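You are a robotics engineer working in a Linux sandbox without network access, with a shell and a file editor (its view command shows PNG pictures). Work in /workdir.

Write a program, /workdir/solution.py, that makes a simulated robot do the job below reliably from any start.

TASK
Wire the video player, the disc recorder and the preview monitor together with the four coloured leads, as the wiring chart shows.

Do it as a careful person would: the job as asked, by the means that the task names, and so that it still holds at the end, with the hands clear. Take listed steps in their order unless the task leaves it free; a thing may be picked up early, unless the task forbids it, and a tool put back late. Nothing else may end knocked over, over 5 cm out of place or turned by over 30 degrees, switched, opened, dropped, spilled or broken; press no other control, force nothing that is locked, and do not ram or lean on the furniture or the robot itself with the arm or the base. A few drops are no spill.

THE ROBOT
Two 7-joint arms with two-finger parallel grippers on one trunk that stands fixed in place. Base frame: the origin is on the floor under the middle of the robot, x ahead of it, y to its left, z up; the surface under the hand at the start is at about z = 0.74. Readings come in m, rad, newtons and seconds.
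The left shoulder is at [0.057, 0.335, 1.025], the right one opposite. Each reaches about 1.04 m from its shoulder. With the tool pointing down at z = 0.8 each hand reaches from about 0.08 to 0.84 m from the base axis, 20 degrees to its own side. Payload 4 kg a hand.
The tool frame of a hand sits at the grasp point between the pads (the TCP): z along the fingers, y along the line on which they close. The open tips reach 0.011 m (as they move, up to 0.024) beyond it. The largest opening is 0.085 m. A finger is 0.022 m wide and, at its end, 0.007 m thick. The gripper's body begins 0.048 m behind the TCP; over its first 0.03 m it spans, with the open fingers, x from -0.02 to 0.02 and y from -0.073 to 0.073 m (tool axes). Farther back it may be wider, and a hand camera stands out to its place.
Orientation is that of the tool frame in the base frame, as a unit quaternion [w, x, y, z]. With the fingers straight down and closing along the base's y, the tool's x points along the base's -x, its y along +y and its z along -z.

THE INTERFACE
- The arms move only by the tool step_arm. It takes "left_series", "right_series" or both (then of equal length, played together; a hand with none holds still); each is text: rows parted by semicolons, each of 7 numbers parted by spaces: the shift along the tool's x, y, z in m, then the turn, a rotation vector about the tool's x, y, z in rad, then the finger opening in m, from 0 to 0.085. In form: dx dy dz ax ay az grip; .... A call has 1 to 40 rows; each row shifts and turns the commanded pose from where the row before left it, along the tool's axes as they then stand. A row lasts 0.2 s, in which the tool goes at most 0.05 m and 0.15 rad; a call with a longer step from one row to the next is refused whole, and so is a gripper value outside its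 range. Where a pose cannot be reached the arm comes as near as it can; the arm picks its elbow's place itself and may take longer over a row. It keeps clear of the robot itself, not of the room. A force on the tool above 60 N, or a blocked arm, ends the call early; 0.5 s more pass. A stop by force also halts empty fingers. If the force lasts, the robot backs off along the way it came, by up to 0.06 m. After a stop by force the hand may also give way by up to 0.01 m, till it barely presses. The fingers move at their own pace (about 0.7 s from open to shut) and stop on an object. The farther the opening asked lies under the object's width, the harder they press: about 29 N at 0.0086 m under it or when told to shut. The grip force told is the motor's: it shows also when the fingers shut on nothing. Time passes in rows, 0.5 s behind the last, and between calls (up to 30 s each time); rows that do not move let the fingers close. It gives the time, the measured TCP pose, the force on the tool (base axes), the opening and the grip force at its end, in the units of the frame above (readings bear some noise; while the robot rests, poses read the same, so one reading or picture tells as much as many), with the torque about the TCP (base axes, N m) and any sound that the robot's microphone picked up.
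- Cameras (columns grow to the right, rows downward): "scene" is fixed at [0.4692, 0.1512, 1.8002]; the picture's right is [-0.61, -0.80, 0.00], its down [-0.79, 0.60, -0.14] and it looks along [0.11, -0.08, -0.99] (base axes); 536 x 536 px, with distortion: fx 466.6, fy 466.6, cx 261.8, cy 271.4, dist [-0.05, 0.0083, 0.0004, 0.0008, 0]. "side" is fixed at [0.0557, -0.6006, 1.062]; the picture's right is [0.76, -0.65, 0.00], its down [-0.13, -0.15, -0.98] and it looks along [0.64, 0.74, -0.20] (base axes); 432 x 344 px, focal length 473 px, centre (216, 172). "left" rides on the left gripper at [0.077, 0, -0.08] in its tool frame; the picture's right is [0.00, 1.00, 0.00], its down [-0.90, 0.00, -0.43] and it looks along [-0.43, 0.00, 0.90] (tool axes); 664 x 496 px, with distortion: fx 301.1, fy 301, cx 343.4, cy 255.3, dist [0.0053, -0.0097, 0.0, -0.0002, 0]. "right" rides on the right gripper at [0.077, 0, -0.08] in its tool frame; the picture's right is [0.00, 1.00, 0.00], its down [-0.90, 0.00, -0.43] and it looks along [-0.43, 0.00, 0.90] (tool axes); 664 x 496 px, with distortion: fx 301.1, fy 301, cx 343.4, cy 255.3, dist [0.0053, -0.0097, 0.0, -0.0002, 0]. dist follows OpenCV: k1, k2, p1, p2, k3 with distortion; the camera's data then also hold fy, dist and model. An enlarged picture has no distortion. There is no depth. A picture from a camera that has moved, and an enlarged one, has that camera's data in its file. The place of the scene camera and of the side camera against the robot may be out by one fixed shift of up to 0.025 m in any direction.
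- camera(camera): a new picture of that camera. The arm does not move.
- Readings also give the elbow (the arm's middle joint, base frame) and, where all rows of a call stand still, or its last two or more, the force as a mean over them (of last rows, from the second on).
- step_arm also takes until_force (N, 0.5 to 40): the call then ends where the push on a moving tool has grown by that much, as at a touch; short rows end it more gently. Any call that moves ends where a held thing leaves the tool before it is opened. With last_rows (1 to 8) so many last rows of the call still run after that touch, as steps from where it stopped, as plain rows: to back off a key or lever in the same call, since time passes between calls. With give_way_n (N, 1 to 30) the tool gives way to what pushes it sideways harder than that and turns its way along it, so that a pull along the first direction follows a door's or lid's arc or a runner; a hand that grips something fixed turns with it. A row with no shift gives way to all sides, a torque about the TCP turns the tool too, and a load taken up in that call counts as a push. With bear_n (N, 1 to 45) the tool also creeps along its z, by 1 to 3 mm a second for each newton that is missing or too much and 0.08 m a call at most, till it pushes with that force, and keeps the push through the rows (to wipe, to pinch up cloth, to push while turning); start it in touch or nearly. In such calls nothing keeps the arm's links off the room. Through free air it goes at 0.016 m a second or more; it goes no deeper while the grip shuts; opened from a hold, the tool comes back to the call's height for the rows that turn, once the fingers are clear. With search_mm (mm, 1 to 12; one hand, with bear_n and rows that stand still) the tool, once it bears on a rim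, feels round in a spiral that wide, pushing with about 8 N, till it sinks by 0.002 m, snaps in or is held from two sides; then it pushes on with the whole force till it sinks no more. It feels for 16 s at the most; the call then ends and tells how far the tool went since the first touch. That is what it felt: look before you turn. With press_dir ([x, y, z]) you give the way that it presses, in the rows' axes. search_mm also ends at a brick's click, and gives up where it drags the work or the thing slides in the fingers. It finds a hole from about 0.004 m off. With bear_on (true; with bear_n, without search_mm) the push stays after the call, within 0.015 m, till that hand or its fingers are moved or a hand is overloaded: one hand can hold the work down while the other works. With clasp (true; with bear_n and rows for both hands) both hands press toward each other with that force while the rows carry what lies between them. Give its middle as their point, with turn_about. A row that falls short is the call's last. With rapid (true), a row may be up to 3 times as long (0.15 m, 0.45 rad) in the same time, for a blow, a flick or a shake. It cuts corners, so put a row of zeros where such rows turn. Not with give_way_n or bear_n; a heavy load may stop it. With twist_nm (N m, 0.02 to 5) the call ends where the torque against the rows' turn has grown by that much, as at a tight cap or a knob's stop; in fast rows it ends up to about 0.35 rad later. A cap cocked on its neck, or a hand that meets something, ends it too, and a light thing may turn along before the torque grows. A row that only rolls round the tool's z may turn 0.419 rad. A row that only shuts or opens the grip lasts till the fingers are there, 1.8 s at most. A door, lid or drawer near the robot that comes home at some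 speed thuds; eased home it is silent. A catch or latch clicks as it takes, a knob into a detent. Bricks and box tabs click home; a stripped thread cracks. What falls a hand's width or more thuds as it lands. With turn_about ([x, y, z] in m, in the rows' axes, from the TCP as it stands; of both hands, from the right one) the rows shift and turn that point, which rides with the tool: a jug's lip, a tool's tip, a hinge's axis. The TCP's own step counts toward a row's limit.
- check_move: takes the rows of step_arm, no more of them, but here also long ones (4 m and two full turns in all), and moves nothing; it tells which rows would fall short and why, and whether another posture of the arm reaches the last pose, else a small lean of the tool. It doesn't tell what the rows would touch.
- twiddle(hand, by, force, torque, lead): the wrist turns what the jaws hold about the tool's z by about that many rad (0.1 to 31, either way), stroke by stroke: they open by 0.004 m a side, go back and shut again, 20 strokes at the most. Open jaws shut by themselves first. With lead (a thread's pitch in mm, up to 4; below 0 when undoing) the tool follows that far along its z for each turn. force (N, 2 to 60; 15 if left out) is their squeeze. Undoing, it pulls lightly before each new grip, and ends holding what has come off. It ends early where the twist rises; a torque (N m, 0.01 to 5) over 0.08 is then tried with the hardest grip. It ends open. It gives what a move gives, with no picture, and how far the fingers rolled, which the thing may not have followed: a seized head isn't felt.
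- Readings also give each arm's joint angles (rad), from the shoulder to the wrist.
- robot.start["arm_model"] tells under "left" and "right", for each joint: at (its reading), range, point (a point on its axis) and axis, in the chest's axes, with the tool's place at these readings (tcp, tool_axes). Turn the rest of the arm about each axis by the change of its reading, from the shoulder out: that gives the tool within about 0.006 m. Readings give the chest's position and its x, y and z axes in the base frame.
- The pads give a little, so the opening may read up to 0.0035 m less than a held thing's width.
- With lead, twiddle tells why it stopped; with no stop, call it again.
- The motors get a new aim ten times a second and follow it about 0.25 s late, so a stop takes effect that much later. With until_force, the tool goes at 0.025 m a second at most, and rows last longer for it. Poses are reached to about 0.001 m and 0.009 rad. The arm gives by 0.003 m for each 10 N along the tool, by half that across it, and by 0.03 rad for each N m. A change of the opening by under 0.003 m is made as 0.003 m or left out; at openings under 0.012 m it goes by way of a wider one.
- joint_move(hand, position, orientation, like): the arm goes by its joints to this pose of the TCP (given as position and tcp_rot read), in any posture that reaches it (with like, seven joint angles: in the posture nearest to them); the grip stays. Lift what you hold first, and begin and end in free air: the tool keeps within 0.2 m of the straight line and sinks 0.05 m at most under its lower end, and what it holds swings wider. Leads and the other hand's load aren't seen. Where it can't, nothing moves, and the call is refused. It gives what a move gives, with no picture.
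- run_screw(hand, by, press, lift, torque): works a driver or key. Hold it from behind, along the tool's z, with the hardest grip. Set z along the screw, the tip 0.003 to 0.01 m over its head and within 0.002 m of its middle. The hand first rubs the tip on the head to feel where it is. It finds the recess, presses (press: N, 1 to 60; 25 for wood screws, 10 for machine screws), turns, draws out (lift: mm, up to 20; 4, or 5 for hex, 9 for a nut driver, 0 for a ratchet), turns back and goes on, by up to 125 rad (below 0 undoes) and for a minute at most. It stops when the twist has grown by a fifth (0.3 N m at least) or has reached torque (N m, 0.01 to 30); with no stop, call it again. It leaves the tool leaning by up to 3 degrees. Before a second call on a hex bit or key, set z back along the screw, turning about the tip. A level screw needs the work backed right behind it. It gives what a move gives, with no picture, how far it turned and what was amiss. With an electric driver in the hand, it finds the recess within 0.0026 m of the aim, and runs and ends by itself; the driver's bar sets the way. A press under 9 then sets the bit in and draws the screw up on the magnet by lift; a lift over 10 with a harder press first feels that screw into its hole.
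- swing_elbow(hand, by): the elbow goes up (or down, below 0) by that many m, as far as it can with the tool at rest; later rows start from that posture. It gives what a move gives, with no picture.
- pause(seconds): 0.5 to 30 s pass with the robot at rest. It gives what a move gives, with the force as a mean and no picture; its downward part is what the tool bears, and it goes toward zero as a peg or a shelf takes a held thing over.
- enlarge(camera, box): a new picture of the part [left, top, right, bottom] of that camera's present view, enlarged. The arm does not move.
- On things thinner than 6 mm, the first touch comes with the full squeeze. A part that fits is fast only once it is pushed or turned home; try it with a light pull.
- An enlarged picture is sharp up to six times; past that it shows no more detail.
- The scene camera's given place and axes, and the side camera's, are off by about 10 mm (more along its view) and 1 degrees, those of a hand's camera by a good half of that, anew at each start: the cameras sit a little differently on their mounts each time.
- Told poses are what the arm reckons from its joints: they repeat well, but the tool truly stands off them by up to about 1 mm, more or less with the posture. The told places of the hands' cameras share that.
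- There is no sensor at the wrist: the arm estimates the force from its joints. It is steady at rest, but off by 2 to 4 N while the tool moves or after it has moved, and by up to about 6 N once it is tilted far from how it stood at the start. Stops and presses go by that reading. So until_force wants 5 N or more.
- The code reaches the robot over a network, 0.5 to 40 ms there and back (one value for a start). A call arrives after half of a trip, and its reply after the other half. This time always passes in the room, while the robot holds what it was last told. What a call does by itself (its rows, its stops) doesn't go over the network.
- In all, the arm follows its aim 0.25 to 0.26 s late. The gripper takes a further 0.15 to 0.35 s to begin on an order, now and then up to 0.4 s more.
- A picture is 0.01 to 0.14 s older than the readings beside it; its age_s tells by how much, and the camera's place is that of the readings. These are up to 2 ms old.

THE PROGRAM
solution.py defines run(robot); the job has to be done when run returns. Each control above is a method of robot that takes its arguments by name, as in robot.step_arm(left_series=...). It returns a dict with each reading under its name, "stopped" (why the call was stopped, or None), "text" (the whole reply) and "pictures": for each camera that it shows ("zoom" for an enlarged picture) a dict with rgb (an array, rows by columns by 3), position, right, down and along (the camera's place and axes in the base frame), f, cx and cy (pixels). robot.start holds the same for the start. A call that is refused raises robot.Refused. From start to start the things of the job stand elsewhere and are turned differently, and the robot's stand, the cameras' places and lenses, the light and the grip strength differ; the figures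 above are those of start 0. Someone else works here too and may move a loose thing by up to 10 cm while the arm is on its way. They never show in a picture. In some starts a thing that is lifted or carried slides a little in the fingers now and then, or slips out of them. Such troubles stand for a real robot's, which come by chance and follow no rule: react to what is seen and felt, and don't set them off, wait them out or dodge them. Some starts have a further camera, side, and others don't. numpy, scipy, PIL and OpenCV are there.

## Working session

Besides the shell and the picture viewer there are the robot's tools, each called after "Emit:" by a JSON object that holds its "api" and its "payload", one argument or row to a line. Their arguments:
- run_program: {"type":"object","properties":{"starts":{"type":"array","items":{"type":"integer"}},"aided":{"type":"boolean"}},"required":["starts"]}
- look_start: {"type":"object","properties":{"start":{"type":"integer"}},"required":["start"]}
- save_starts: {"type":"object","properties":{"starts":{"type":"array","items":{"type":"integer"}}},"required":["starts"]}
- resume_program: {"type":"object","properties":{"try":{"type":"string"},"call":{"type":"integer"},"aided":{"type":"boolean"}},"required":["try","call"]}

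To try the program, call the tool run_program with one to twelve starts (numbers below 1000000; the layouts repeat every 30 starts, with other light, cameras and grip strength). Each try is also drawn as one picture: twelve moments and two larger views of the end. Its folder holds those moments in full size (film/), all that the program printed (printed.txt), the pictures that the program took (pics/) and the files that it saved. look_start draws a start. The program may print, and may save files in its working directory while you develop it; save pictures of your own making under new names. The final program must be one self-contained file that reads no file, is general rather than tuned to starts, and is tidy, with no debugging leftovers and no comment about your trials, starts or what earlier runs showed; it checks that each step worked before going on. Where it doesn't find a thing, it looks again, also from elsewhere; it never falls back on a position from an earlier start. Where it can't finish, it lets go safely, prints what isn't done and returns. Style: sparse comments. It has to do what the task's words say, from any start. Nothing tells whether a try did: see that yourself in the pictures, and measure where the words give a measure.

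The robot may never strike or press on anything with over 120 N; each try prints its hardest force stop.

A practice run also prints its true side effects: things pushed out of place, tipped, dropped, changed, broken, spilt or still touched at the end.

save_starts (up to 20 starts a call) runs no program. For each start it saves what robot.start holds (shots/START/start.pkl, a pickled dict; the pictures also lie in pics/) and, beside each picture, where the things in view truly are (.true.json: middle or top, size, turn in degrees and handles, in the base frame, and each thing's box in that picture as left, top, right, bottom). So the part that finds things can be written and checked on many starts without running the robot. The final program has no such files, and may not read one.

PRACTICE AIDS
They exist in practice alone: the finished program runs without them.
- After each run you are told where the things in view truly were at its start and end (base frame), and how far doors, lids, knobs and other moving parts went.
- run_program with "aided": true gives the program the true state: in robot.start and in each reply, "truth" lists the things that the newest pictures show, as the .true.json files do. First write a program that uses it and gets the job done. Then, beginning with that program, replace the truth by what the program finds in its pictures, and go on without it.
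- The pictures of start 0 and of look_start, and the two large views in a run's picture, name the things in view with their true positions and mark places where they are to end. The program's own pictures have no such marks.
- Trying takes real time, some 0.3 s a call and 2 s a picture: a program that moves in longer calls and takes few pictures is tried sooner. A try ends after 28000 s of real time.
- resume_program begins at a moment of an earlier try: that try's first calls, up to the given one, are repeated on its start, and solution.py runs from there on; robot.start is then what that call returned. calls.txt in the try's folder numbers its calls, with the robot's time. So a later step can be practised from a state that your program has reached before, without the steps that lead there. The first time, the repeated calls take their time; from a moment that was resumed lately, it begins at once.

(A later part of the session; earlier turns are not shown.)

```bash
cd /workdir && head -c 29000 src/e_job.py
```

```text
PARKING = (0.42, 0.42, 1.04)
HOME_GAP = 0.003
GRIP_WIDTHS = (0.0085, 0.0135)
# Each as bearing, and the hand's place ahead, aside and up.
SEARCH_VIEWS = ((0, 0.40, 0.22, 1.05), (0.7, 0.43, 0.08, 1.10), (-0.7, 0.43, 0.08, 1.10),
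                (0, 0.46, 0.30, 1.08), (0.35, 0.40, 0.15, 1.08), (-0.35, 0.40, 0.15, 1.08))
# Each as yaw, tilt, distance and rise.
CALIBRATION_VIEWS = ((0, 0.3, 0.31, 0), (0.55, 0.4, 0.19, 0.15), (0, 0.75, 0.21, 0.1), (0, 0.25, 0.18, 0.15),
                     (-0.55, 0.4, 0.19, 0.15))


class Job:
    def __init__(self, robot):
        self.robot = robot
        self.arms = [Arm(robot, side) for side in ("left", "right")]
        self.bench = Bench(self.arms)
        self.last_place = np.array([0.5, 0.0, TABLE_Z])
        self.taken_at = None
        self.pushes = Counter()
        self.snapped = set()
        self.unsure = False
        self.faults = {socket: colour for colour in WIRING for socket in WIRING[colour]}

    # Getting about

    def travel(self, arm, pose):
        if arm.move(*self.bench.route(arm, pose), slack=0.0035):
            arm.go(*self.bench.route(arm, pose))

    def carry(self, arm, pose):
        """Takes the plug in the hand to the pose, slowly and only as long as no cord is pulled taut."""
        for _ in range(2):
            stopped = arm.move(*self.bench.route(arm, pose), until_force=10)
            if arm.reading("grip_width") < GRIP_WIDTHS[0]:
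                raise Setback("the plug has slipped out of the fingers")
            if not stopped:
                return
        self.unsure = True
        raise Setback(f"the {arm.side} hand was held back: {stopped}")

    def lift_off(self, arm):
        """Opens the fingers and rises; a cord that has caught on them is given slack, so that it drops."""
        arm.set_grip(OPENING)
        for _ in range(4):
            if not arm.move(arm.pose.shifted(max(0, TABLE_Z + 0.15 - arm.pose.position[2]) * UP), until_force=7):
                return
            slack = arm.pose.shifted(0.04 * heading(self.bench.units["recorder"].yaw) - 0.01 * UP)
            if self.bench.clearance(slack) > 0.005 and slack.position[2] > TABLE_Z + 0.04:
                arm.move(slack, until_force=7)

    def park(self, arm):
        pose = Pose(np.array(PARKING) * [1, arm.sign, 1], 0, -0.17)
        stopped = not arm.parked and arm.move(*self.bench.route(arm, pose))
        if stopped and arm.pose.position[2] < 0.97:
            arm.move(arm.pose.shifted((1.0 - arm.pose.position[2]) * UP))
        if stopped or arm.twisted or abs(arm.reading("joint angles")[6] - POSTURE[6]) > 1:
            if arm.pose.position[2] > 0.95:
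                arm.take_posture(pose)
        arm.parked = np.linalg.norm(arm.pose.position - pose.position) < 0.05

    def use(self, arm):
        for other in self.arms:
            if other is not arm:
                self.park(other)
                if not other.parked:
                    raise Setback(f"the {other.side} hand cannot make room")
        if arm.twisted:
            self.park(arm)

    def bring(self, *poses):
        """Takes the hand that suits best to one of the poses, each given as a function of the arm."""
        options = [(arm.strain(pose(arm)) + 0.3 * arm.parked + 0.2 * rank, arm, pose(arm))
                   for arm in self.bench.arms for rank, pose in enumerate(poses)]
        for cost, arm, pose in sorted(options, key=lambda option: option[0]):
            if cost < 2.5 and self.bench.clearance(pose) > 0.003:
                self.use(arm)
                if arm.reaches(self.bench.route(arm, pose)):
                    self.travel(arm, pose)
                    return arm
        return None

    # The units

    def find_units(self):
        sightings = []
        for bearing, ahead, aside, height in SEARCH_VIEWS:
            for arm in self.arms:
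                if bearing * arm.sign >= 0:
                    self.use(arm)
                    place = turn(UP * bearing) @ [ahead, arm.sign * aside, height]
                    arm.move(*self.bench.route(arm, Pose(place, bearing, 0.52)))
                    for left in (0, 140, 280, 420):
                        view = arm.picture([left, 130, left + 244, 312])
                        places = [(ring.kind, ring_place(ring), view.origin) for ring in find_rings(view)]
                        sightings += [place for place in places if place[1] is not None]
            units = arrange_units(sightings)
            if units:
                self.bench.units = units
                return
        raise Setback("the three units were not found")

    def calibrate(self, arm):
        """Finds how the camera sits on the hand, from several views of one panel."""
        def poses(name):
            unit = self.bench.units[name]
            return [arm.facing(unit.sockets().mean(0), unit.yaw + yaw, *rest) for yaw, *rest in CALIBRATION_VIEWS]

        for name in sorted(("recorder", "player"), key=lambda name: sum(map(arm.strain, poses(name)))):
            usable, sights = [index for index, pose in enumerate(poses(name)) if arm.strain(pose) < 1.6], []
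            for index in usable if len(usable) >= 4 else ():
                unit, pose = self.bench.units[name], poses(name)[index]
                self.use(arm)
                if self.bench.clearance(pose) > 0.018 and arm.reaches(self.bench.route(arm, pose)):
                    self.travel(arm, pose)
                    rings = rings_of(unit, arm.look_at(unit.sockets(), 0.025))
                    if len(rings) >= 3:
                        sights.append(rings)
                        self.bench.units[name] = aligned(unit, rings)
            if len(sights) >= 4:
                unit, error, miss = fit_unit(self.bench.units[name], sum(sights, []), arm.mount_error)
                if miss < 0.0005:
                    self.bench.units[name], arm.mount_error = unit, error
                    return True
        return False

    def locate(self, arm, name, points, tolerance=0.0):
        """Measures a unit anew from where the hand is; gives the sockets seen empty and how far it has moved."""
        before = self.bench.units[name]
        rings = rings_of(before, arm.look_at(points, 0.022 + tolerance), 0.03 + tolerance)
        if rings:
            unit, _, miss = fit_unit(aligned(before, rings), rings)
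            if miss < 0.0004 + 0.004 * tolerance:
                self.bench.units[name] = unit
                shift = np.linalg.norm(unit.sockets() - before.sockets(), axis=1).max()
                return [(name, *ring.kind) for ring in rings], shift
        return [], 0.0

    def measure_unit(self, name):
        """Looks at a unit's whole panel, and further round if it is not there; gives the sockets seen empty."""
        tolerance = 0.0
        for aside in (0, 0.25, -0.25, 0):
            middle, yaw = self.bench.units[name].sockets().mean(0), self.bench.units[name].yaw
            arm = self.bring(*(lambda arm, angles=angles: arm.facing(middle, *angles, 0.27, 0.1)
                               for angles in product((yaw + aside, yaw), (0.5, 0.75))))
            empty, shift = self.locate(arm, name, self.bench.units[name].sockets(), tolerance) if arm else ([], 0.0)
            if empty and shift < 0.015 and not tolerance:
                return empty
            tolerance = 0.0 if empty else 0.09
        return []

    # Choosing

    def survey(self):
        """Looks over the table in front of the units until all loose plugs are found."""
        bench, plans = self.bench, []
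        colours = [colour for colour in WIRING if bench.open_sockets(colour)]
        units = sorted(bench.units.values(), key=lambda unit: np.linalg.norm(unit.origin - self.last_place))
        for index, ((back, lefts), unit) in enumerate(product(((0.15, [137]), (0.24, [0, 274])), units)):
            spot = unit.origin - back * heading(unit.yaw) + (TABLE_Z - SOCKET_Z) * UP
            arm = self.bring(*(lambda arm, tilt=tilt: arm.facing(spot, unit.yaw, tilt, 0.42, 0.3) for tilt in (0, 0.3)))
            for left in lefts if arm else ():
                plans.append(Plan(arm.picture([left, 14, left + 390, 305]), bench.hidden()))
            found = [entry for colour in colours for entry in bench.sightings(colour, plans, index > 2)]
            if sum(score > 0 for score, _ in found) == 2 * len(WIRING) - len(bench.seated):
                break
        return [sighting for _, sighting in found], plans

    def next_move(self):
        bench = self.bench
        for move in islice(bench.moves(*self.survey()), 24):
            self.use(move.arm)
            hover = move.grasp.shifted(HOVER * UP)
            above = bench.look_pose(move.release, move.socket) if move.socket else move.release.shifted(0.04 * UP)
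            if move.arm.reaches([*bench.route(move.arm, hover), move.grasp, hover, above, move.release]):
                return move
        return None

    # Handling a plug

    def sight_plug(self, arm, plug):
        """Measures a plug on the table from close by."""
        view = arm.look_at(plug.centre, 0.05)
        guesses = [found for _, found in Plan(view, self.bench.hidden()).find_plugs(plug.colour)
                   if np.linalg.norm(found.centre - plug.centre) < 0.015]
        fits = [fit_plug(view, guess, [0.004, 0.004, 0.0007, 0.008, 0.15]) for guess in [*guesses, plug]]
        found, quality = max(fits, key=lambda fit: fit[1])
        if quality < 0.5 or abs(wrap(found.yaw - plug.yaw)) > 0.3:
            self.bench.phantoms += [] if guesses else [plug]
            raise Setback(f"the {plug.colour} plug is not where it was")
        found.centre[2] = TABLE_Z + PLUG_RADIUS + max(0, found.centre[2] - TABLE_Z - PLUG_RADIUS - 0.002)
        return found

    def sight_cord(self, arm, place):
        """Sets the place on the nearest cord of its colour, as seen from above."""
        offsets = np.arange(-0.025, 0.0251, 0.0005)
        plan = Plan(arm.look_at(place.centre, 0.05), self.bench.hidden())
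        hits = offsets[plan.covers(place.colour, place.centre + offsets[:, None] * place.axes[:, 1]) > 0.5]
        if len(hits) < 4:
            raise Setback(f"the {place.colour} cord is not where it was")
        aside = hits[np.abs(hits - hits[np.abs(hits).argmin()]) < 0.007].mean()
        return place.moved(np.array([0, aside, 0, 0, 0]))

    def take(self, arm, plug, grasp, widths=GRIP_WIDTHS):
        """Comes down on the plug and grips it; gives it in the tool's frame."""
        arm.go(grasp.withdrawn(0, 0.02), stride=0.025)
        if arm.move(grasp.withdrawn(0, 0.004), stride=0.004, until_force=10) or arm.move(grasp, slack=0.005):
            raise Setback(f"something lies under the fingers at the {plug.colour} lead")
        self.taken_at = grasp
        width = arm.set_grip(0.0)
        if not widths[0] < width < widths[1]:
            arm.set_grip(OPENING)
            raise Setback(f"the fingers shut on {1000 * width:.1f} mm instead of the {plug.colour} lead")
        held = plug.relative_to(*arm.measured())
        held = held.moved(np.array([0, 0, 0, 0, -np.arcsin(held.axes[1, 0]) * np.sign(held.axes[1, 1])]))
        held.centre[1] = 0
        return held

    def pick(self, move):
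        arm = move.arm
        arm.grip = OPENING
        self.travel(arm, move.grasp.shifted(HOVER * UP))
        if move.by_cord:
            place = self.sight_cord(arm, move.plug)
            if np.linalg.norm(place.centre - move.plug.centre) > 0.006:
                arm.go(carrying(move.grasp, move.plug, place).shifted(HOVER * UP))
                place = self.sight_cord(arm, place)
            return self.take(arm, place, carrying(move.grasp, move.plug, place), (0.0012, 0.005))
        plug = self.sight_plug(arm, move.plug)
        return self.take(arm, plug, carrying(move.grasp, move.plug, plug))

    def recheck(self, arm, held):
        """Measures how the plug sits in the fingers now; gives it with the quality of the fit."""
        view = arm.look_at(held.carried(*arm.measured()).point(np.array([[-0.03], [0.03]])), 0.012)
        expected = held.carried(view.tool_position, view.tool_axes)
        between_pads = (-0.0125, 0.0105)
        fits = [fit_plug(view, expected, [0.0015, 0.002, 0.001, 0.008, 0.01], between_pads)]
        if fits[0][1] < 0.75:
            for along, pitch in product((-0.004, 0, 0.004), (-0.15, 0, 0.15)):
                found, quality = fit_plug(view, expected, [0.003, 0.002, 0.002, 0.1, 0.01], between_pads,
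                                          (along, 0, 0, pitch, 0))
                fits.append((found, quality - 0.1))
        found, quality = max(fits, key=lambda fit: fit[1])
        return found.relative_to(view.tool_position, view.tool_axes), quality

    def lined_up(self, held, socket, depth):
        """The pose that has the held plug in line with the socket and its tip so far in."""
        unit, axis = self.bench.units[socket[0]], held.axes[:, 0]
        target = unit.socket(socket[1:]) + depth * heading(unit.yaw)
        angles = unit.yaw - np.arcsin(axis[1]), np.arctan2(axis[2], -axis[0]), self.bench.lean(socket)
        return Pose.placing(held.point(TIP), target, *angles)

    def tip_offset(self, arm, held, socket):
        """Where the held plug's tip is from the socket: inwards, to the left and up."""
        unit = self.bench.units[socket[0]]
        return (held.carried(*arm.measured()).point(TIP) - unit.socket(socket[1:])) @ turn(UP * unit.yaw)

    def check_hold(self, arm, held, above):
        """Measures the plug in the hand against the table, some way back from the pose."""
        fits = []
        for back, tilt in ((0.08, 0.0), (0.11, 0.2), (0.09, above.tilt)):
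            pose = Pose(above.position - back * heading(above.yaw), above.yaw, tilt)
            if len(fits) < 2 and arm.reaches(self.bench.route(arm, pose)):
                self.carry(arm, pose)
                fits.append(self.recheck(arm, held))
                if fits[-1][1] > 0.65:
                    break
        found, quality = max(fits or [self.recheck(arm, held)], key=lambda fit: fit[1])
        if quality < 0.45 or np.linalg.norm(found.point(TIP) - held.point(TIP)) > 0.007:
            raise Setback(f"the {held.colour} plug has slid in the fingers")
        return found

    def aim_at(self, arm, held, socket):
        """Brings the plug above its socket and measures both; gives the plug as it is held."""
        bench = self.bench
        held = self.check_hold(arm, held, bench.look_pose(self.lined_up(held, socket, TIP - SEAT), socket))
        for side in (1, -1, 1):
            unit = bench.units[socket[0]]
            near = unit.sockets()[np.linalg.norm(unit.sockets() - unit.socket(socket[1:]), axis=1) < 0.085]
            self.carry(arm, bench.look_pose(self.lined_up(held, socket, TIP - SEAT), socket, side))
            empty, shift = self.locate(arm, unit.name, near)
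            if socket in empty and shift < 0.01:
                later, quality = self.recheck(arm, held)
                return later if quality > 0.75 else held
        self.unsure = True
        raise Setback(f"the {unit.name}'s socket is not where it was")

    def enter(self, arm, held, socket):
        """Sets the pin into the hole, by feel if it meets the rim; gives the force reading from before it touched."""
        frame, trim = turn(UP * self.bench.units[socket[0]].yaw), np.zeros(3)
        arm.go(self.lined_up(held, socket, -0.024).withdrawn(0.002, 0.05), stride=0.02)
        for depth, stride, gain in ((-0.024, 0.02, 0.8), (-0.015, 0.005, 0.8), (-0.007, 0.005, 0.5)):
            arm.go(self.lined_up(held, socket, depth).shifted(trim), stride=stride)
            trim -= gain * frame[:, 1:] @ self.tip_offset(arm, held, socket)[1:]
        rest = arm.reading("ft_force")
        arm.move(self.lined_up(held, socket, 0.009).shifted(trim), stride=0.002, slack=0.03)
        if self.tip_offset(arm, held, socket)[0] < 0.0018:
            arm.move(self.lined_up(held, socket, -0.002).shifted(trim), stride=0.004, slack=0.03)
            arm.feel(frame[:, 0])
            if self.tip_offset(arm, held, socket)[0] < 0.0035:
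                arm.move(arm.pose.shifted(-0.025 * frame[:, 0]), stride=0.005)
                raise Setback(f"the {held.colour} plug does not find its socket")
        return rest

    def push_home(self, arm, held, socket, gap, rest):
        """Pushes the plug in by small steps until it snaps. Rocked, it takes less force than would shift the unit."""
        frame = turn(UP * self.bench.units[socket[0]].yaw)
        start, pin = arm.measured()[0], held.point(TIP - 0.007)
        arm.heard = ""
        for _ in range(16):
            force, travel = (arm.reading("ft_force") - rest) @ frame, (arm.measured()[0] - start) @ frame[:, 0]
            if "snap" in arm.heard or force[0] < -22 or travel > max(gap, 0.004) + 0.004:
                break
            pose = arm.pose.shifted(frame @ [0.0025 if force[0] > -7 else 0.0015, *0.0003 * force[1:].clip(-4, 4)])
            pivot = pose.position + pose.axes @ pin
            rocking = [Pose.placing(pin, pivot, pose.yaw + yaw, pose.tilt + tilt, pose.roll)
                       for yaw, tilt in ((0, 0.04), (0.045, 0), (0, -0.04), (-0.045, 0), (0, 0)) if force[0] < -7]
            if arm.move(pose, *rocking, slack=0.04):
                break
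        if "snap" in arm.heard:
            self.snapped.add(socket)
            arm.move(arm.pose.shifted(np.interp(-force[0], (5, 11), (0.004, 0)) * frame[:, 0]), slack=0.04)
        arm.move(replace(arm.pose, position=arm.measured()[0]), stride=0.005, slack=0.04)
        arm.set_grip(OPENING)
        arm.move(arm.pose.withdrawn(0.006, 0.02), arm.pose.withdrawn(0.02, HOVER), stride=0.02)

    def sight_seat(self, arm, socket, colour):
        """The plug in the socket and how far it is from home, or None if no plug is seen there."""
        seat = self.bench.seat(socket, colour)
        view = arm.look_at(seat.centre, 0.035)
        fits = []
        for aside, out in product((0, 0.003, -0.003), (0, 0.005, 0.009)):
            guess = seat.moved(np.array([-out, aside, 0, 0, 0]))
            fits.append(fit_plug(view, guess, [0.003, 0.003, 0.001, 0.008, 0.03], (0.008, 1)))
            if fits[-1][1] > 0.85:
                break
        plug, quality = max(fits, key=lambda fit: fit[1])
        return (plug, seat_gap(view, plug)) if quality > 0.5 else (None, np.inf)

    def is_home(self, socket, gap):
        return gap < (HOME_GAP if socket in self.snapped else HOME_GAP / 2)

    def plug_in(self, arm, held, socket):
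        held = self.aim_at(arm, held, socket)
        self.unsure = True
        self.snapped.discard(socket)
        rest = self.enter(arm, held, socket)
        self.push_home(arm, held, socket, TIP - SEAT - self.tip_offset(arm, held, socket)[0], rest)
        plug, gap = self.sight_seat(arm, socket, held.colour)
        if plug:
            self.bench.seated[socket] = held.colour
            shift = np.linalg.norm((plug.centre - self.bench.seat(socket, held.colour).centre)[:2])
            self.unsure = shift > 0.003 or not self.is_home(socket, gap)

    def push_again(self, arm, plug, socket, gap):
        self.pushes[socket] += 1
        self.unsure = True
        grasp = carrying(grasp_of(plug, 0.49), plug, plug, self.bench.lean(socket))
        arm.grip = OPENING
        arm.go(grasp.withdrawn(0, 0.05))
        held = self.take(arm, plug, grasp)
        self.push_home(arm, held, socket, gap, arm.reading("ft_force"))

    def perform(self, move):
        arm = move.arm
        self.last_place = move.plug.centre
        self.bench.tried.append((move.plug.colour, move.plug.centre, move.kind))
        held = self.pick(move)
        if move.socket:
            return self.plug_in(arm, held, move.socket)
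        if move.by_cord:
            arm.move(arm.pose.shifted(0.01 * UP), move.release, stride=0.005, until_force=8)
        else:
            self.carry(arm, move.release.shifted(0.02 * UP))
            arm.move(move.release, stride=0.005, until_force=8)
        self.lift_off(arm)

    def let_go(self):
        """Lays a plug that is still held back where it was taken, and lifts the hand."""
        for arm in self.arms:
            if arm.grip == 0 and arm.reading("grip_width") > GRIP_WIDTHS[0]:
                arm.move(*self.bench.route(arm, self.taken_at.shifted(0.02 * UP)), until_force=10)
                drop = arm.pose.position[2] - self.taken_at.position[2] - 0.004
                arm.move(arm.pose.shifted(-drop * UP), stride=0.005, until_force=8)
            if arm.grip == 0 or arm.pose.position[2] < TABLE_Z + 0.09:
                self.lift_off(arm)

    # The whole job

    def inspect(self):
        """Measures the units anew, looks at every plug that is in a socket and pushes home one that stands out."""
        bench = self.bench
        self.faults = {socket: colour for colour in WIRING for socket in WIRING[colour]}
        empty = [socket for name in SOCKETS for socket in self.measure_unit(name)]
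        if not {"player", "recorder"} <= {socket[0] for socket in empty}:
            raise Setback("the player or the recorder is not where it was")
        bench.seated = {socket: colour for socket, colour in bench.seated.items() if socket not in empty}
        self.unsure = False
        for socket, colour in sorted(self.faults.items(), key=lambda item: -bench.seat(*item).centre[1]):
            if socket in empty:
                continue
            bench.seated.pop(socket, None)
            for tilt, back in ((0.45, 0.02), (0.6, 0.05)):
                seat = bench.seat(socket, colour)
                arm = self.bring(lambda arm: grasp_of(seat, tilt).shifted(HOVER * UP - back * heading(seat.yaw)))
                plug, gap = self.sight_seat(arm, socket, colour) if arm else (None, np.inf)
                if self.is_home(socket, gap):
                    del self.faults[socket]
                    break
            if plug and socket in self.faults and self.pushes[socket] < 4:
                self.push_again(arm, plug, socket, gap)
            if plug:
                bench.seated[socket] = colour

    def prepare(self):
        for arm in sorted(self.arms, key=lambda arm: -arm.sign * arm.pose.position[1]):
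            self.park(arm)
        self.find_units()
        self.bench.arms = [arm for arm in self.arms[::-1] if self.calibrate(arm)]
        if not self.bench.arms:
            self.bench.arms = self.arms
            raise Setback("no hand camera could be calibrated")
        if not all(map(self.measure_unit, SOCKETS)):
            raise Setback("a unit's sockets were not seen")

    def work(self):
        ready, idle = False, 0
        for rounds_left in range(60, 0, -1):
            try:
                if not ready:
                    self.prepare()
                    ready = True
                done = len(self.bench.seated) == 2 * len(WIRING) or rounds_left < 4
                move = None if done or self.unsure else self.next_move()
                if move:
                    self.perform(move)
                    continue
                idle += not self.unsure
                self.inspect()
                if not self.unsure and (not self.faults or idle > 3):
                    break
            except (Setback, self.robot.Refused) as setback:
                print("Trying again:", setback)
                self.let_go()
        for arm in self.arms:
            self.park(arm)


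def run(robot):
    job = Job(robot)
    job.work()
    for (unit, group, ring), colour in job.faults.items():
        print(f"Not done: the {colour} lead is not home in the {unit}'s {ring} {group.upper()} socket.")
    if not job.faults:
        print("All four leads are plugged in.")
```

Emit:
{"api": "run_program", "payload": {
  "starts": [53,56,57,36,39,33,31,35,37,38,40,41],
  "aided": true
}}

```text
start 53: the program ran to its end; ended at 502 s after 393 calls; force stops 0; side effects: none; picture: runs/030_start53/film.png
truly, at the start (base frame, m): white phono lead middle [0.475, 0.256, 0.743]; white phono plug middle [0.594, 0.303, 0.746], turned -89.0 degrees; white phono plug middle [0.595, 0.213, 0.746], turned -89.0 degrees; yellow phono lead middle [0.472, 0.085, 0.743]; yellow phono plug middle [0.593, 0.139, 0.746], turned -86.0 degrees; yellow phono plug middle [0.591, 0.05, 0.746], turned -85.0 degrees; red phono lead middle [0.486, 0.003, 0.745]; red phono plug middle [0.603, -0.046, 0.746], turned -130.0 degrees; red phono plug middle [0.547, -0.11, 0.746], turned -135.0 degrees; blue phono lead middle [0.511, -0.209, 0.743]; blue phono plug middle [0.626, -0.151, 0.746], turned -84.0 degrees; blue phono plug middle [0.636, -0.24, 0.746], turned -83.0 degrees; video player middle [0.803, 0.304, 0.786], turned -85.0 degrees; disc recorder middle [0.808, -0.066, 0.779], turned -85.0 degrees; preview monitor middle [0.859, -0.384, 0.83], turned -115.0 degrees
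truly, at the end (base frame, m): white phono lead middle [0.572, 0.109, 0.756]; white phono plug middle [0.682, 0.217, 0.78], turned -85.0 degrees; white phono plug middle [0.678, 0.011, 0.78], turned -84.0 degrees; yellow phono lead middle [0.569, 0.14, 0.758]; yellow phono plug middle [0.679, 0.253, 0.78], turned -85.0 degrees; yellow phono plug middle [0.674, 0.047, 0.78], turned -85.0 degrees; red phono lead middle [0.573, 0.072, 0.761]; red phono plug middle [0.685, 0.181, 0.779], turned -85.0 degrees; red phono plug middle [0.681, -0.025, 0.78], turned -85.0 degrees; blue phono lead middle [0.618, -0.202, 0.758]; blue phono plug middle [0.688, -0.097, 0.78], turned -84.0 degrees; blue phono plug middle [0.76, -0.282, 0.78], turned -114.0 degrees
All four leads are plugged in.

start 56: the program ran to its end; ended at 512 s after 414 calls; force stops 0; side effects: none; picture: runs/030_start56/film.png
truly, at the start (base frame, m): white phono lead middle [0.446, 0.418, 0.743]; white phono plug middle [0.574, 0.401, 0.746], turned -118.0 degrees; white phono plug middle [0.531, 0.322, 0.746], turned -118.0 degrees; yellow phono lead middle [0.395, 0.156, 0.743]; yellow phono plug middle [0.51, 0.212, 0.746], turned -85.0 degrees; yellow phono plug middle [0.519, 0.122, 0.746], turned -85.0 degrees; red phono lead middle [0.414, 0.036, 0.743]; red phono plug middle [0.54, 0.063, 0.746], turned -98.0 degrees; red phono plug middle [0.527, -0.026, 0.746], turned -98.0 degrees; blue phono lead middle [0.414, -0.175, 0.743]; blue phono plug middle [0.532, -0.125, 0.746], turned -87.0 degrees; blue phono plug middle [0.536, -0.214, 0.746], turned -87.0 degrees; video player middle [0.763, 0.385, 0.786], turned -92.0 degrees; disc recorder middle [0.732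, 0.028, 0.779], turned -91.0 degrees; preview monitor middle [0.792, -0.276, 0.83], turned -107.0 degrees
truly, at the end (base frame, m): white phono lead middle [0.513, 0.216, 0.756]; white phono plug middle [0.632, 0.313, 0.78], turned -92.0 degrees; white phono plug middle [0.61, 0.118, 0.78], turned -91.0 degrees; yellow phono lead middle [0.512, 0.258, 0.759]; yellow phono plug middle [0.634, 0.349, 0.78], turned -92.0 degrees; yellow phono plug middle [0.611, 0.154, 0.78], turned -91.0 degrees; red phono lead middle [0.51, 0.189, 0.761]; red phono plug middle [0.631, 0.278, 0.78], turned -92.0 degrees; red phono plug middle [0.61, 0.082, 0.78], turned -91.0 degrees; blue phono lead middle [0.537, -0.096, 0.759]; blue phono plug middle [0.609, 0.009, 0.78], turned -90.0 degrees; blue phono plug middle [0.68, -0.189, 0.779], turned -107.0 degrees; video player middle [0.763, 0.385, 0.786], turned -92.0 degrees
All four leads are plugged in.

start 57: the program ran to its end; ended at 502 s after 380 calls; force stops 0; side effects: none; picture: runs/030_start57/film.png
truly, at the start (base frame, m): white phono lead middle [0.441, 0.195, 0.743]; white phono plug middle [0.564, 0.231, 0.746], turned -94.0 degrees; white phono plug middle [0.557, 0.141, 0.746], turned -94.0 degrees; yellow phono lead middle [0.371, -0.174, 0.743]; yellow phono plug middle [0.466, -0.088, 0.746], turned -68.0 degrees; yellow phono plug middle [0.5, -0.172, 0.746], turned -69.0 degrees; red phono lead middle [0.464, -0.206, 0.743]; red phono plug middle [0.57, -0.135, 0.746], turned -76.0 degrees; red phono plug middle [0.592, -0.223, 0.746], turned -77.0 degrees; blue phono lead middle [0.497, -0.434, 0.743]; blue phono plug middle [0.604, -0.363, 0.746], turned -77.0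 degrees; blue phono plug middle [0.624, -0.451, 0.746], turned -77.0 degrees; preview monitor middle [0.798, -0.468, 0.83], turned -98.0 degrees; disc recorder middle [0.776, -0.175, 0.779], turned -88.0 degrees; video player middle [0.777, 0.195, 0.786], turned -90.0 degrees
truly, at the end (base frame, m): white phono lead middle [0.541, 0.01, 0.758]; white phono plug middle [0.65, 0.118, 0.78], turned -90.0 degrees; white phono plug middle [0.651, -0.089, 0.78], turned -89.0 degrees; yellow phono lead middle [0.54, 0.048, 0.761]; yellow phono plug middle [0.65, 0.155, 0.78], turned -90.0 degrees; yellow phono plug middle [0.65, -0.053, 0.78], turned -89.0 degrees; red phono lead middle [0.542, -0.02, 0.758]; red phono plug middle [0.65, 0.082, 0.78], turned -90.0 degrees; red phono plug middle [0.652, -0.125, 0.78], turned -89.0 degrees; blue phono lead middle [0.553, -0.299, 0.759]; blue phono plug middle [0.654, -0.198, 0.78], turned -88.0 degrees; blue phono plug middle [0.673, -0.401, 0.78], turned -98.0 degrees; preview monitor middle [0.799, -0.468, 0.83], turned -98.0 degrees
All four leads are plugged in.

start 36: the program ran to its end; ended at 568 s after 451 calls; force stops 0; side effects: none; picture: runs/030_start36/film.png
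truly, at the start (base frame, m): white phono lead middle [0.421, 0.26, 0.743]; white phono plug middle [0.544, 0.224, 0.746], turned -127.0 degrees; white phono plug middle [0.49, 0.152, 0.746], turned -127.0 degrees; yellow phono lead middle [0.385, 0.036, 0.744]; yellow phono plug middle [0.512, 0.057, 0.746], turned -101.0 degrees; yellow phono plug middle [0.495, -0.032, 0.746], turned -101.0 degrees; red phono lead middle [0.482, -0.035, 0.743]; red phono plug middle [0.608, -0.014, 0.746], turned -101.0 degrees; red phono plug middle [0.591, -0.102, 0.746], turned -101.0 degrees; blue phono lead middle [0.411, -0.348, 0.743]; blue phono plug middle [0.498, -0.255, 0.746], turned -64.0 degrees; blue phono plug middle [0.538, -0.335, 0.746], turned -64.0 degrees; preview monitor middle [0.777, -0.436, 0.83], turned -118.0 degrees; video player middle [0.743, 0.233, 0.786], turned -92.0 degrees; disc recorder middle [0.77, -0.125, 0.779], turned -90.0 degrees
truly, at the end (base frame, m): white phono lead middle [0.521, 0.053, 0.76]; white phono plug middle [0.613, 0.161, 0.78], turned -92.0 degrees; white phono plug middle [0.647, -0.036, 0.78], turned -90.0 degrees; yellow phono lead middle [0.52, 0.094, 0.761]; yellow phono plug middle [0.614, 0.197, 0.78], turned -92.0 degrees; yellow phono plug middle [0.647, 0.0, 0.779], turned -90.0 degrees; red phono lead middle [0.521, 0.021, 0.756]; red phono plug middle [0.612, 0.125, 0.78], turned -92.0 degrees; red phono plug middle [0.647, -0.072, 0.78], turned -90.0 degrees; blue phono lead middle [0.555, -0.236, 0.759]; blue phono plug middle [0.647, -0.145, 0.78], turned -90.0 degrees; blue phono plug middle [0.682, -0.33, 0.78], turned -118.0 degrees; preview monitor middle [0.777, -0.436, 0.83], turned -118.0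 degrees
All four leads are plugged in.

start 39: the program ran to its end; ended at 457 s after 361 calls; force stops 0; side effects: none; picture: runs/030_start39/film.png
truly, at the start (base frame, m): white phono lead middle [0.422, 0.226, 0.744]; white phono plug middle [0.533, 0.293, 0.746], turned -79.0 degrees; white phono plug middle [0.546, 0.203, 0.746], turned -80.0 degrees; yellow phono lead middle [0.488, 0.154, 0.743]; yellow phono plug middle [0.615, 0.135, 0.746], turned -119.0 degrees; yellow phono plug middle [0.571, 0.056, 0.746], turned -119.0 degrees; red phono lead middle [0.473, -0.157, 0.743]; red phono plug middle [0.538, -0.046, 0.746], turned -51.0 degrees; red phono plug middle [0.595, -0.116, 0.746], turned -51.0 degrees; blue phono lead middle [0.528, -0.347, 0.743]; blue phono plug middle [0.637, -0.278, 0.746], turned -78.0 degrees; blue phono plug middle [0.655, -0.366, 0.746], turned -78.0 degrees; video player middle [0.801, 0.287, 0.786], turned -90.0 degrees; disc recorder middle [0.82, -0.075, 0.779], turned -90.0 degrees
truly, at the end (base frame, m): white phono lead middle [0.575, 0.104, 0.759]; white phono plug middle [0.674, 0.21, 0.78], turned -89.0 degrees; white phono plug middle [0.697, 0.014, 0.78], turned -90.0 degrees; yellow phono lead middle [0.576, 0.136, 0.759]; yellow phono plug middle [0.673, 0.246, 0.78], turned -90.0 degrees; yellow phono plug middle [0.697, 0.05, 0.78], turned -90.0 degrees; red phono lead middle [0.575, 0.073, 0.76]; red phono plug middle [0.674, 0.174, 0.78], turned -89.0 degrees; red phono plug middle [0.697, -0.022, 0.78], turned -90.0 degrees; blue phono lead middle [0.628, -0.196, 0.759]; blue phono plug middle [0.697, -0.095, 0.78], turned -90.0 degrees; blue phono plug middle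 [0.771, -0.293, 0.78], turned -118.0 degrees
All four leads are plugged in.

start 33: the program ran to its end; ended at 519 s after 397 calls; force stops 0; side effects: none; picture: runs/030_start33/film.png
truly, at the start (base frame, m): white phono lead middle [0.469, 0.283, 0.743]; white phono plug middle [0.596, 0.301, 0.746], turned -103.0 degrees; white phono plug middle [0.577, 0.213, 0.746], turned -103.0 degrees; yellow phono lead middle [0.45, 0.102, 0.743]; yellow phono plug middle [0.564, 0.162, 0.746], turned -83.0 degrees; yellow phono plug middle [0.574, 0.072, 0.746], turned -83.0 degrees; red phono lead middle [0.497, -0.083, 0.743]; red phono plug middle [0.625, -0.068, 0.746], turned -104.0 degrees; red phono plug middle [0.604, -0.156, 0.746], turned -104.0 degrees; blue phono lead middle [0.426, -0.094, 0.744]; blue phono plug middle [0.554, -0.085, 0.746], turned -106.0 degrees; blue phono plug middle [0.529, -0.171, 0.746], turned -106.0 degrees; video player middle [0.802, 0.285, 0.786], turned -85.0 degrees; preview monitor middle [0.839, -0.397, 0.83], turned -112.0 degrees
truly, at the end (base frame, m): white phono lead middle [0.567, 0.093, 0.76]; white phono plug middle [0.682, 0.198, 0.78], turned -85.0 degrees; white phono plug middle [0.673, -0.004, 0.78], turned -88.0 degrees; yellow phono lead middle [0.565, 0.128, 0.758]; yellow phono plug middle [0.679, 0.233, 0.78], turned -85.0 degrees; yellow phono plug middle [0.671, 0.032, 0.78], turned -88.0 degrees; red phono lead middle [0.571, 0.058, 0.758]; red phono plug middle [0.686, 0.162, 0.78], turned -84.0 degrees; red phono plug middle [0.674, -0.04, 0.78], turned -87.0 degrees; blue phono lead middle [0.597, -0.215, 0.758]; blue phono plug middle [0.678, -0.113, 0.779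], turned -88.0 degrees; blue phono plug middle [0.734, -0.3, 0.78], turned -112.0 degrees
All four leads are plugged in.

start 31: the program ran to its end; ended at 523 s after 409 calls; force stops 0; side effects: none; picture: runs/030_start31/film.png
truly, at the start (base frame, m): white phono lead middle [0.511, 0.288, 0.743]; white phono plug middle [0.634, 0.251, 0.746], turned -127.0 degrees; white phono plug middle [0.58, 0.18, 0.746], turned -127.0 degrees; yellow phono lead middle [0.493, -0.042, 0.743]; yellow phono plug middle [0.619, -0.029, 0.746], turned -110.0 degrees; yellow phono plug middle [0.598, -0.122, 0.746], turned -105.0 degrees; red phono lead middle [0.5, -0.154, 0.744]; red phono plug middle [0.551, -0.031, 0.746], turned -52.0 degrees; red phono plug middle [0.651, -0.163, 0.746], turned -78.0 degrees; blue phono lead middle [0.585, -0.382, 0.743]; blue phono plug middle [0.713, -0.366, 0.746], turned -104.0 degrees; blue phono plug middle [0.692, -0.454, 0.746], turned -104.0 degrees
truly, at the end (base frame, m): white phono lead middle [0.578, 0.046, 0.759]; white phono plug middle [0.678, 0.156, 0.78], turned -91.0 degrees; white phono plug middle [0.697, -0.036, 0.78], turned -90.0 degrees; yellow phono lead middle [0.578, 0.089, 0.759]; yellow phono plug middle [0.679, 0.192, 0.78], turned -91.0 degrees; yellow phono plug middle [0.697, 0.0, 0.78], turned -90.0 degrees; red phono lead middle [0.577, 0.029, 0.761]; red phono plug middle [0.678, 0.12, 0.78], turned -91.0 degrees; red phono plug middle [0.697, -0.072, 0.78], turned -90.0 degrees; blue phono lead middle [0.616, -0.256, 0.759]; blue phono plug middle [0.697, -0.145, 0.78], turned -90.0 degrees; blue phono plug middle [0.75, -0.347, 0.78], turned -90.0 degrees
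All four leads are plugged in.

start 35: the program ran to its end; ended at 491 s after 373 calls; force stops 0; side effects: none; picture: runs/030_start35/film.png
truly, at the start (base frame, m): white phono lead middle [0.428, 0.362, 0.743]; white phono plug middle [0.554, 0.339, 0.746], turned -121.0 degrees; white phono plug middle [0.507, 0.262, 0.746], turned -121.0 degrees; yellow phono lead middle [0.377, 0.072, 0.744]; yellow phono plug middle [0.5, 0.071, 0.746], turned -112.0 degrees; yellow phono plug middle [0.479, -0.012, 0.746], turned -112.0 degrees; red phono lead middle [0.456, 0.021, 0.743]; red phono plug middle [0.586, 0.041, 0.746], turned -102.0 degrees; red phono plug middle [0.562, -0.047, 0.746], turned -100.0 degrees; blue phono lead middle [0.422, -0.221, 0.743]; blue phono plug middle [0.503, -0.123, 0.746], turned -60.0 degrees; blue phono plug middle [0.548, -0.201, 0.746], turned -60.0 degrees; video player middle [0.749, 0.349, 0.786], turned -84.0 degrees; disc recorder middle [0.77, -0.025, 0.779], turned -90.0 degrees
truly, at the end (base frame, m): white phono lead middle [0.528, 0.153, 0.759]; white phono plug middle [0.63, 0.26, 0.78], turned -84.0 degrees; white phono plug middle [0.647, 0.064, 0.78], turned -90.0 degrees; yellow phono lead middle [0.525, 0.192, 0.76]; yellow phono plug middle [0.625, 0.295, 0.78], turned -84.0 degrees; yellow phono plug middle [0.647, 0.1, 0.78], turned -90.0 degrees; red phono lead middle [0.53, 0.118, 0.757]; red phono plug middle [0.634, 0.224, 0.78], turned -84.0 degrees; red phono plug middle [0.647, 0.028, 0.78], turned -90.0 degrees; blue phono lead middle [0.553, -0.165, 0.758]; blue phono plug middle [0.647, -0.045, 0.78], turned -90.0 degrees; blue phono plug middle [0.672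, -0.263, 0.78], turned -85.0 degrees; video player middle [0.749, 0.349, 0.786], turned -84.0 degrees
All four leads are plugged in.

start 37: the program ran to its end; ended at 951 s after 735 calls; force stops 0; side effects: none; picture: runs/030_start37/film.png
truly, at the start (base frame, m): white phono lead middle [0.416, 0.205, 0.743]; white phono plug middle [0.5, 0.304, 0.746], turned -60.0 degrees; white phono plug middle [0.542, 0.225, 0.746], turned -62.0 degrees; yellow phono lead middle [0.417, 0.129, 0.744]; yellow phono plug middle [0.546, 0.143, 0.746], turned -101.0 degrees; yellow phono plug middle [0.525, 0.069, 0.746], turned -99.0 degrees; red phono lead middle [0.413, -0.021, 0.743]; red phono plug middle [0.534, 0.023, 0.746], turned -90.0 degrees; red phono plug middle [0.533, -0.067, 0.746], turned -90.0 degrees; blue phono lead middle [0.434, -0.326, 0.743]; blue phono plug middle [0.517, -0.228, 0.746], turned -61.0 degrees; blue phono plug middle [0.561, -0.307, 0.746], turned -61.0 degrees; preview monitor middle [0.742, -0.356, 0.83], turned -95.0 degrees; video player middle [0.732, 0.288, 0.786], turned -87.0 degrees
truly, at the end (base frame, m): white phono lead middle [0.567, 0.092, 0.765]; white phono plug middle [0.606, 0.205, 0.78], turned -86.0 degrees; white phono plug middle [0.631, 0.017, 0.78], turned -91.0 degrees; yellow phono lead middle [0.534, 0.154, 0.769]; yellow phono plug middle [0.606, 0.241, 0.78], turned -87.0 degrees; yellow phono plug middle [0.632, 0.053, 0.78], turned -91.0 degrees; red phono lead middle [0.509, 0.07, 0.759]; red phono plug middle [0.611, 0.169, 0.78], turned -86.0 degrees; red phono plug middle [0.63, -0.019, 0.78], turned -91.0 degrees; blue phono lead middle [0.512, -0.184,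 0.758]; blue phono plug middle [0.629, -0.092, 0.78], turned -91.0 degrees; blue phono plug middle [0.614, -0.295, 0.779], turned -94.0 degrees; preview monitor middle [0.742, -0.356, 0.83], turned -95.0 degrees; video player middle [0.732, 0.288, 0.786], turned -87.0 degrees
All four leads are plugged in.

start 38: the program ran to its end; ended at 653 s after 476 calls; force stops 0; side effects: none; picture: runs/030_start38/film.png
truly, at the start (base frame, m): white phono lead middle [0.526, 0.373, 0.743]; white phono plug middle [0.647, 0.416, 0.746], turned -91.0 degrees; white phono plug middle [0.646, 0.326, 0.746], turned -91.0 degrees; yellow phono lead middle [0.438, 0.047, 0.744]; yellow phono plug middle [0.563, 0.079, 0.746], turned -96.0 degrees; yellow phono plug middle [0.552, -0.01, 0.746], turned -96.0 degrees; red phono lead middle [0.508, -0.007, 0.743]; red phono plug middle [0.636, -0.014, 0.746], turned -114.0 degrees; red phono plug middle [0.6, -0.097, 0.746], turned -114.0 degrees; blue phono lead middle [0.471, -0.234, 0.743]; blue phono plug middle [0.58, -0.166, 0.746], turned -79.0 degrees; blue phono plug middle [0.598, -0.254, 0.746], turned -79.0 degrees
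truly, at the end (base frame, m): white phono lead middle [0.58, 0.177, 0.759]; white phono plug middle [0.701, 0.269, 0.78], turned -91.0 degrees; white phono plug middle [0.675, 0.068, 0.779], turned -90.0 degrees; yellow phono lead middle [0.583, 0.192, 0.758]; yellow phono plug middle [0.701, 0.305, 0.78], turned -91.0 degrees; yellow phono plug middle [0.675, 0.104, 0.78], turned -90.0 degrees; red phono lead middle [0.579, 0.146, 0.763]; red phono plug middle [0.7, 0.233, 0.78], turned -91.0 degrees; red phono plug middle [0.676, 0.032, 0.78], turned -90.0 degrees; blue phono lead middle [0.559, -0.14, 0.758]; blue phono plug middle [0.676, -0.041, 0.78], turned -90.0 degrees; blue phono plug middle [0.662, -0.248, 0.78], turned -98.0 degrees; preview monitor middle [0.786, -0.316, 0.83], turned -98.0 degrees
All four leads are plugged in.

start 40: the program ran to its end; ended at 474 s after 369 calls; force stops 0; side effects: none; picture: runs/030_start40/film.png
truly, at the start (base frame, m): white phono lead middle [0.451, 0.307, 0.743]; white phono plug middle [0.578, 0.289, 0.746], turned -119.0 degrees; white phono plug middle [0.535, 0.21, 0.746], turned -119.0 degrees; yellow phono lead middle [0.439, -0.029, 0.743]; yellow phono plug middle [0.564, -0.033, 0.746], turned -111.0 degrees; yellow phono plug middle [0.535, -0.119, 0.746], turned -114.0 degrees; red phono lead middle [0.431, -0.13, 0.744]; red phono plug middle [0.535, -0.063, 0.746], turned -79.0 degrees; red phono plug middle [0.564, -0.162, 0.746], turned -88.0 degrees; blue phono lead middle [0.403, -0.282, 0.743]; blue phono plug middle [0.526, -0.246, 0.746], turned -94.0 degrees; blue phono plug middle [0.52, -0.336, 0.746], turned -94.0 degrees; disc recorder middle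 [0.728, -0.122, 0.779], turned -88.0 degrees; preview monitor middle [0.782, -0.422, 0.83], turned -105.0 degrees; video player middle [0.748, 0.255, 0.786], turned -86.0 degrees
truly, at the end (base frame, m): white phono lead middle [0.506, 0.061, 0.758]; white phono plug middle [0.626, 0.169, 0.78], turned -85.0 degrees; white phono plug middle [0.603, -0.037, 0.78], turned -88.0 degrees; yellow phono lead middle [0.504, 0.105, 0.758]; yellow phono plug middle [0.623, 0.205, 0.78], turned -86.0 degrees; yellow phono plug middle [0.602, -0.001, 0.78], turned -88.0 degrees; red phono lead middle [0.508, 0.04, 0.759]; red phono plug middle [0.629, 0.133, 0.78], turned -86.0 degrees; red phono plug middle [0.604, -0.073, 0.78], turned -89.0 degrees; blue phono lead middle [0.527, -0.249, 0.759]; blue phono plug middle [0.606, -0.146, 0.78], turned -88.0 degrees; blue phono plug middle [0.666, -0.339, 0.779], turned -105.0 degrees; preview monitor middle [0.782, -0.422, 0.83], turned -105.0 degrees; video player middle [0.748, 0.255, 0.786], turned -86.0 degrees
All four leads are plugged in.

start 41: the program ran to its end; ended at 479 s after 392 calls; force stops 0; side effects: none; picture: runs/030_start41/film.png
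truly, at the start (base frame, m): white phono lead middle [0.461, 0.368, 0.743]; white phono plug middle [0.582, 0.413, 0.746], turned -90.0 degrees; white phono plug middle [0.582, 0.323, 0.746], turned -90.0 degrees; yellow phono lead middle [0.483, 0.25, 0.743]; yellow phono plug middle [0.608, 0.282, 0.746], turned -96.0 degrees; yellow phono plug middle [0.598, 0.192, 0.746], turned -96.0 degrees; red phono lead middle [0.453, 0.085, 0.743]; red phono plug middle [0.575, 0.124, 0.746], turned -93.0 degrees; red phono plug middle [0.571, 0.034, 0.746], turned -93.0 degrees; blue phono lead middle [0.474, -0.168, 0.743]; blue phono plug middle [0.544, -0.061, 0.746], turned -54.0 degrees; blue phono plug middle [0.597, -0.133, 0.746], turned -54.0 degrees; disc recorder middle [0.788, 0.013, 0.779], turned -90.0 degrees
truly, at the end (base frame, m): white phono lead middle [0.564, 0.204, 0.761]; white phono plug middle [0.683, 0.307, 0.78], turned -86.0 degrees; white phono plug middle [0.665, 0.101, 0.78], turned -90.0 degrees; yellow phono lead middle [0.563, 0.244, 0.758]; yellow phono plug middle [0.68, 0.343, 0.78], turned -85.0 degrees; yellow phono plug middle [0.665, 0.138, 0.78], turned -90.0 degrees; red phono lead middle [0.566, 0.174, 0.76]; red phono plug middle [0.686, 0.272, 0.78], turned -86.0 degrees; red phono plug middle [0.665, 0.065, 0.78], turned -90.0 degrees; blue phono lead middle [0.56, -0.112, 0.759]; blue phono plug middle [0.665, -0.008, 0.78], turned -90.0 degrees; blue phono plug middle [0.675, -0.208, 0.78], turned -90.0 degrees
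All four leads are plugged in.
```

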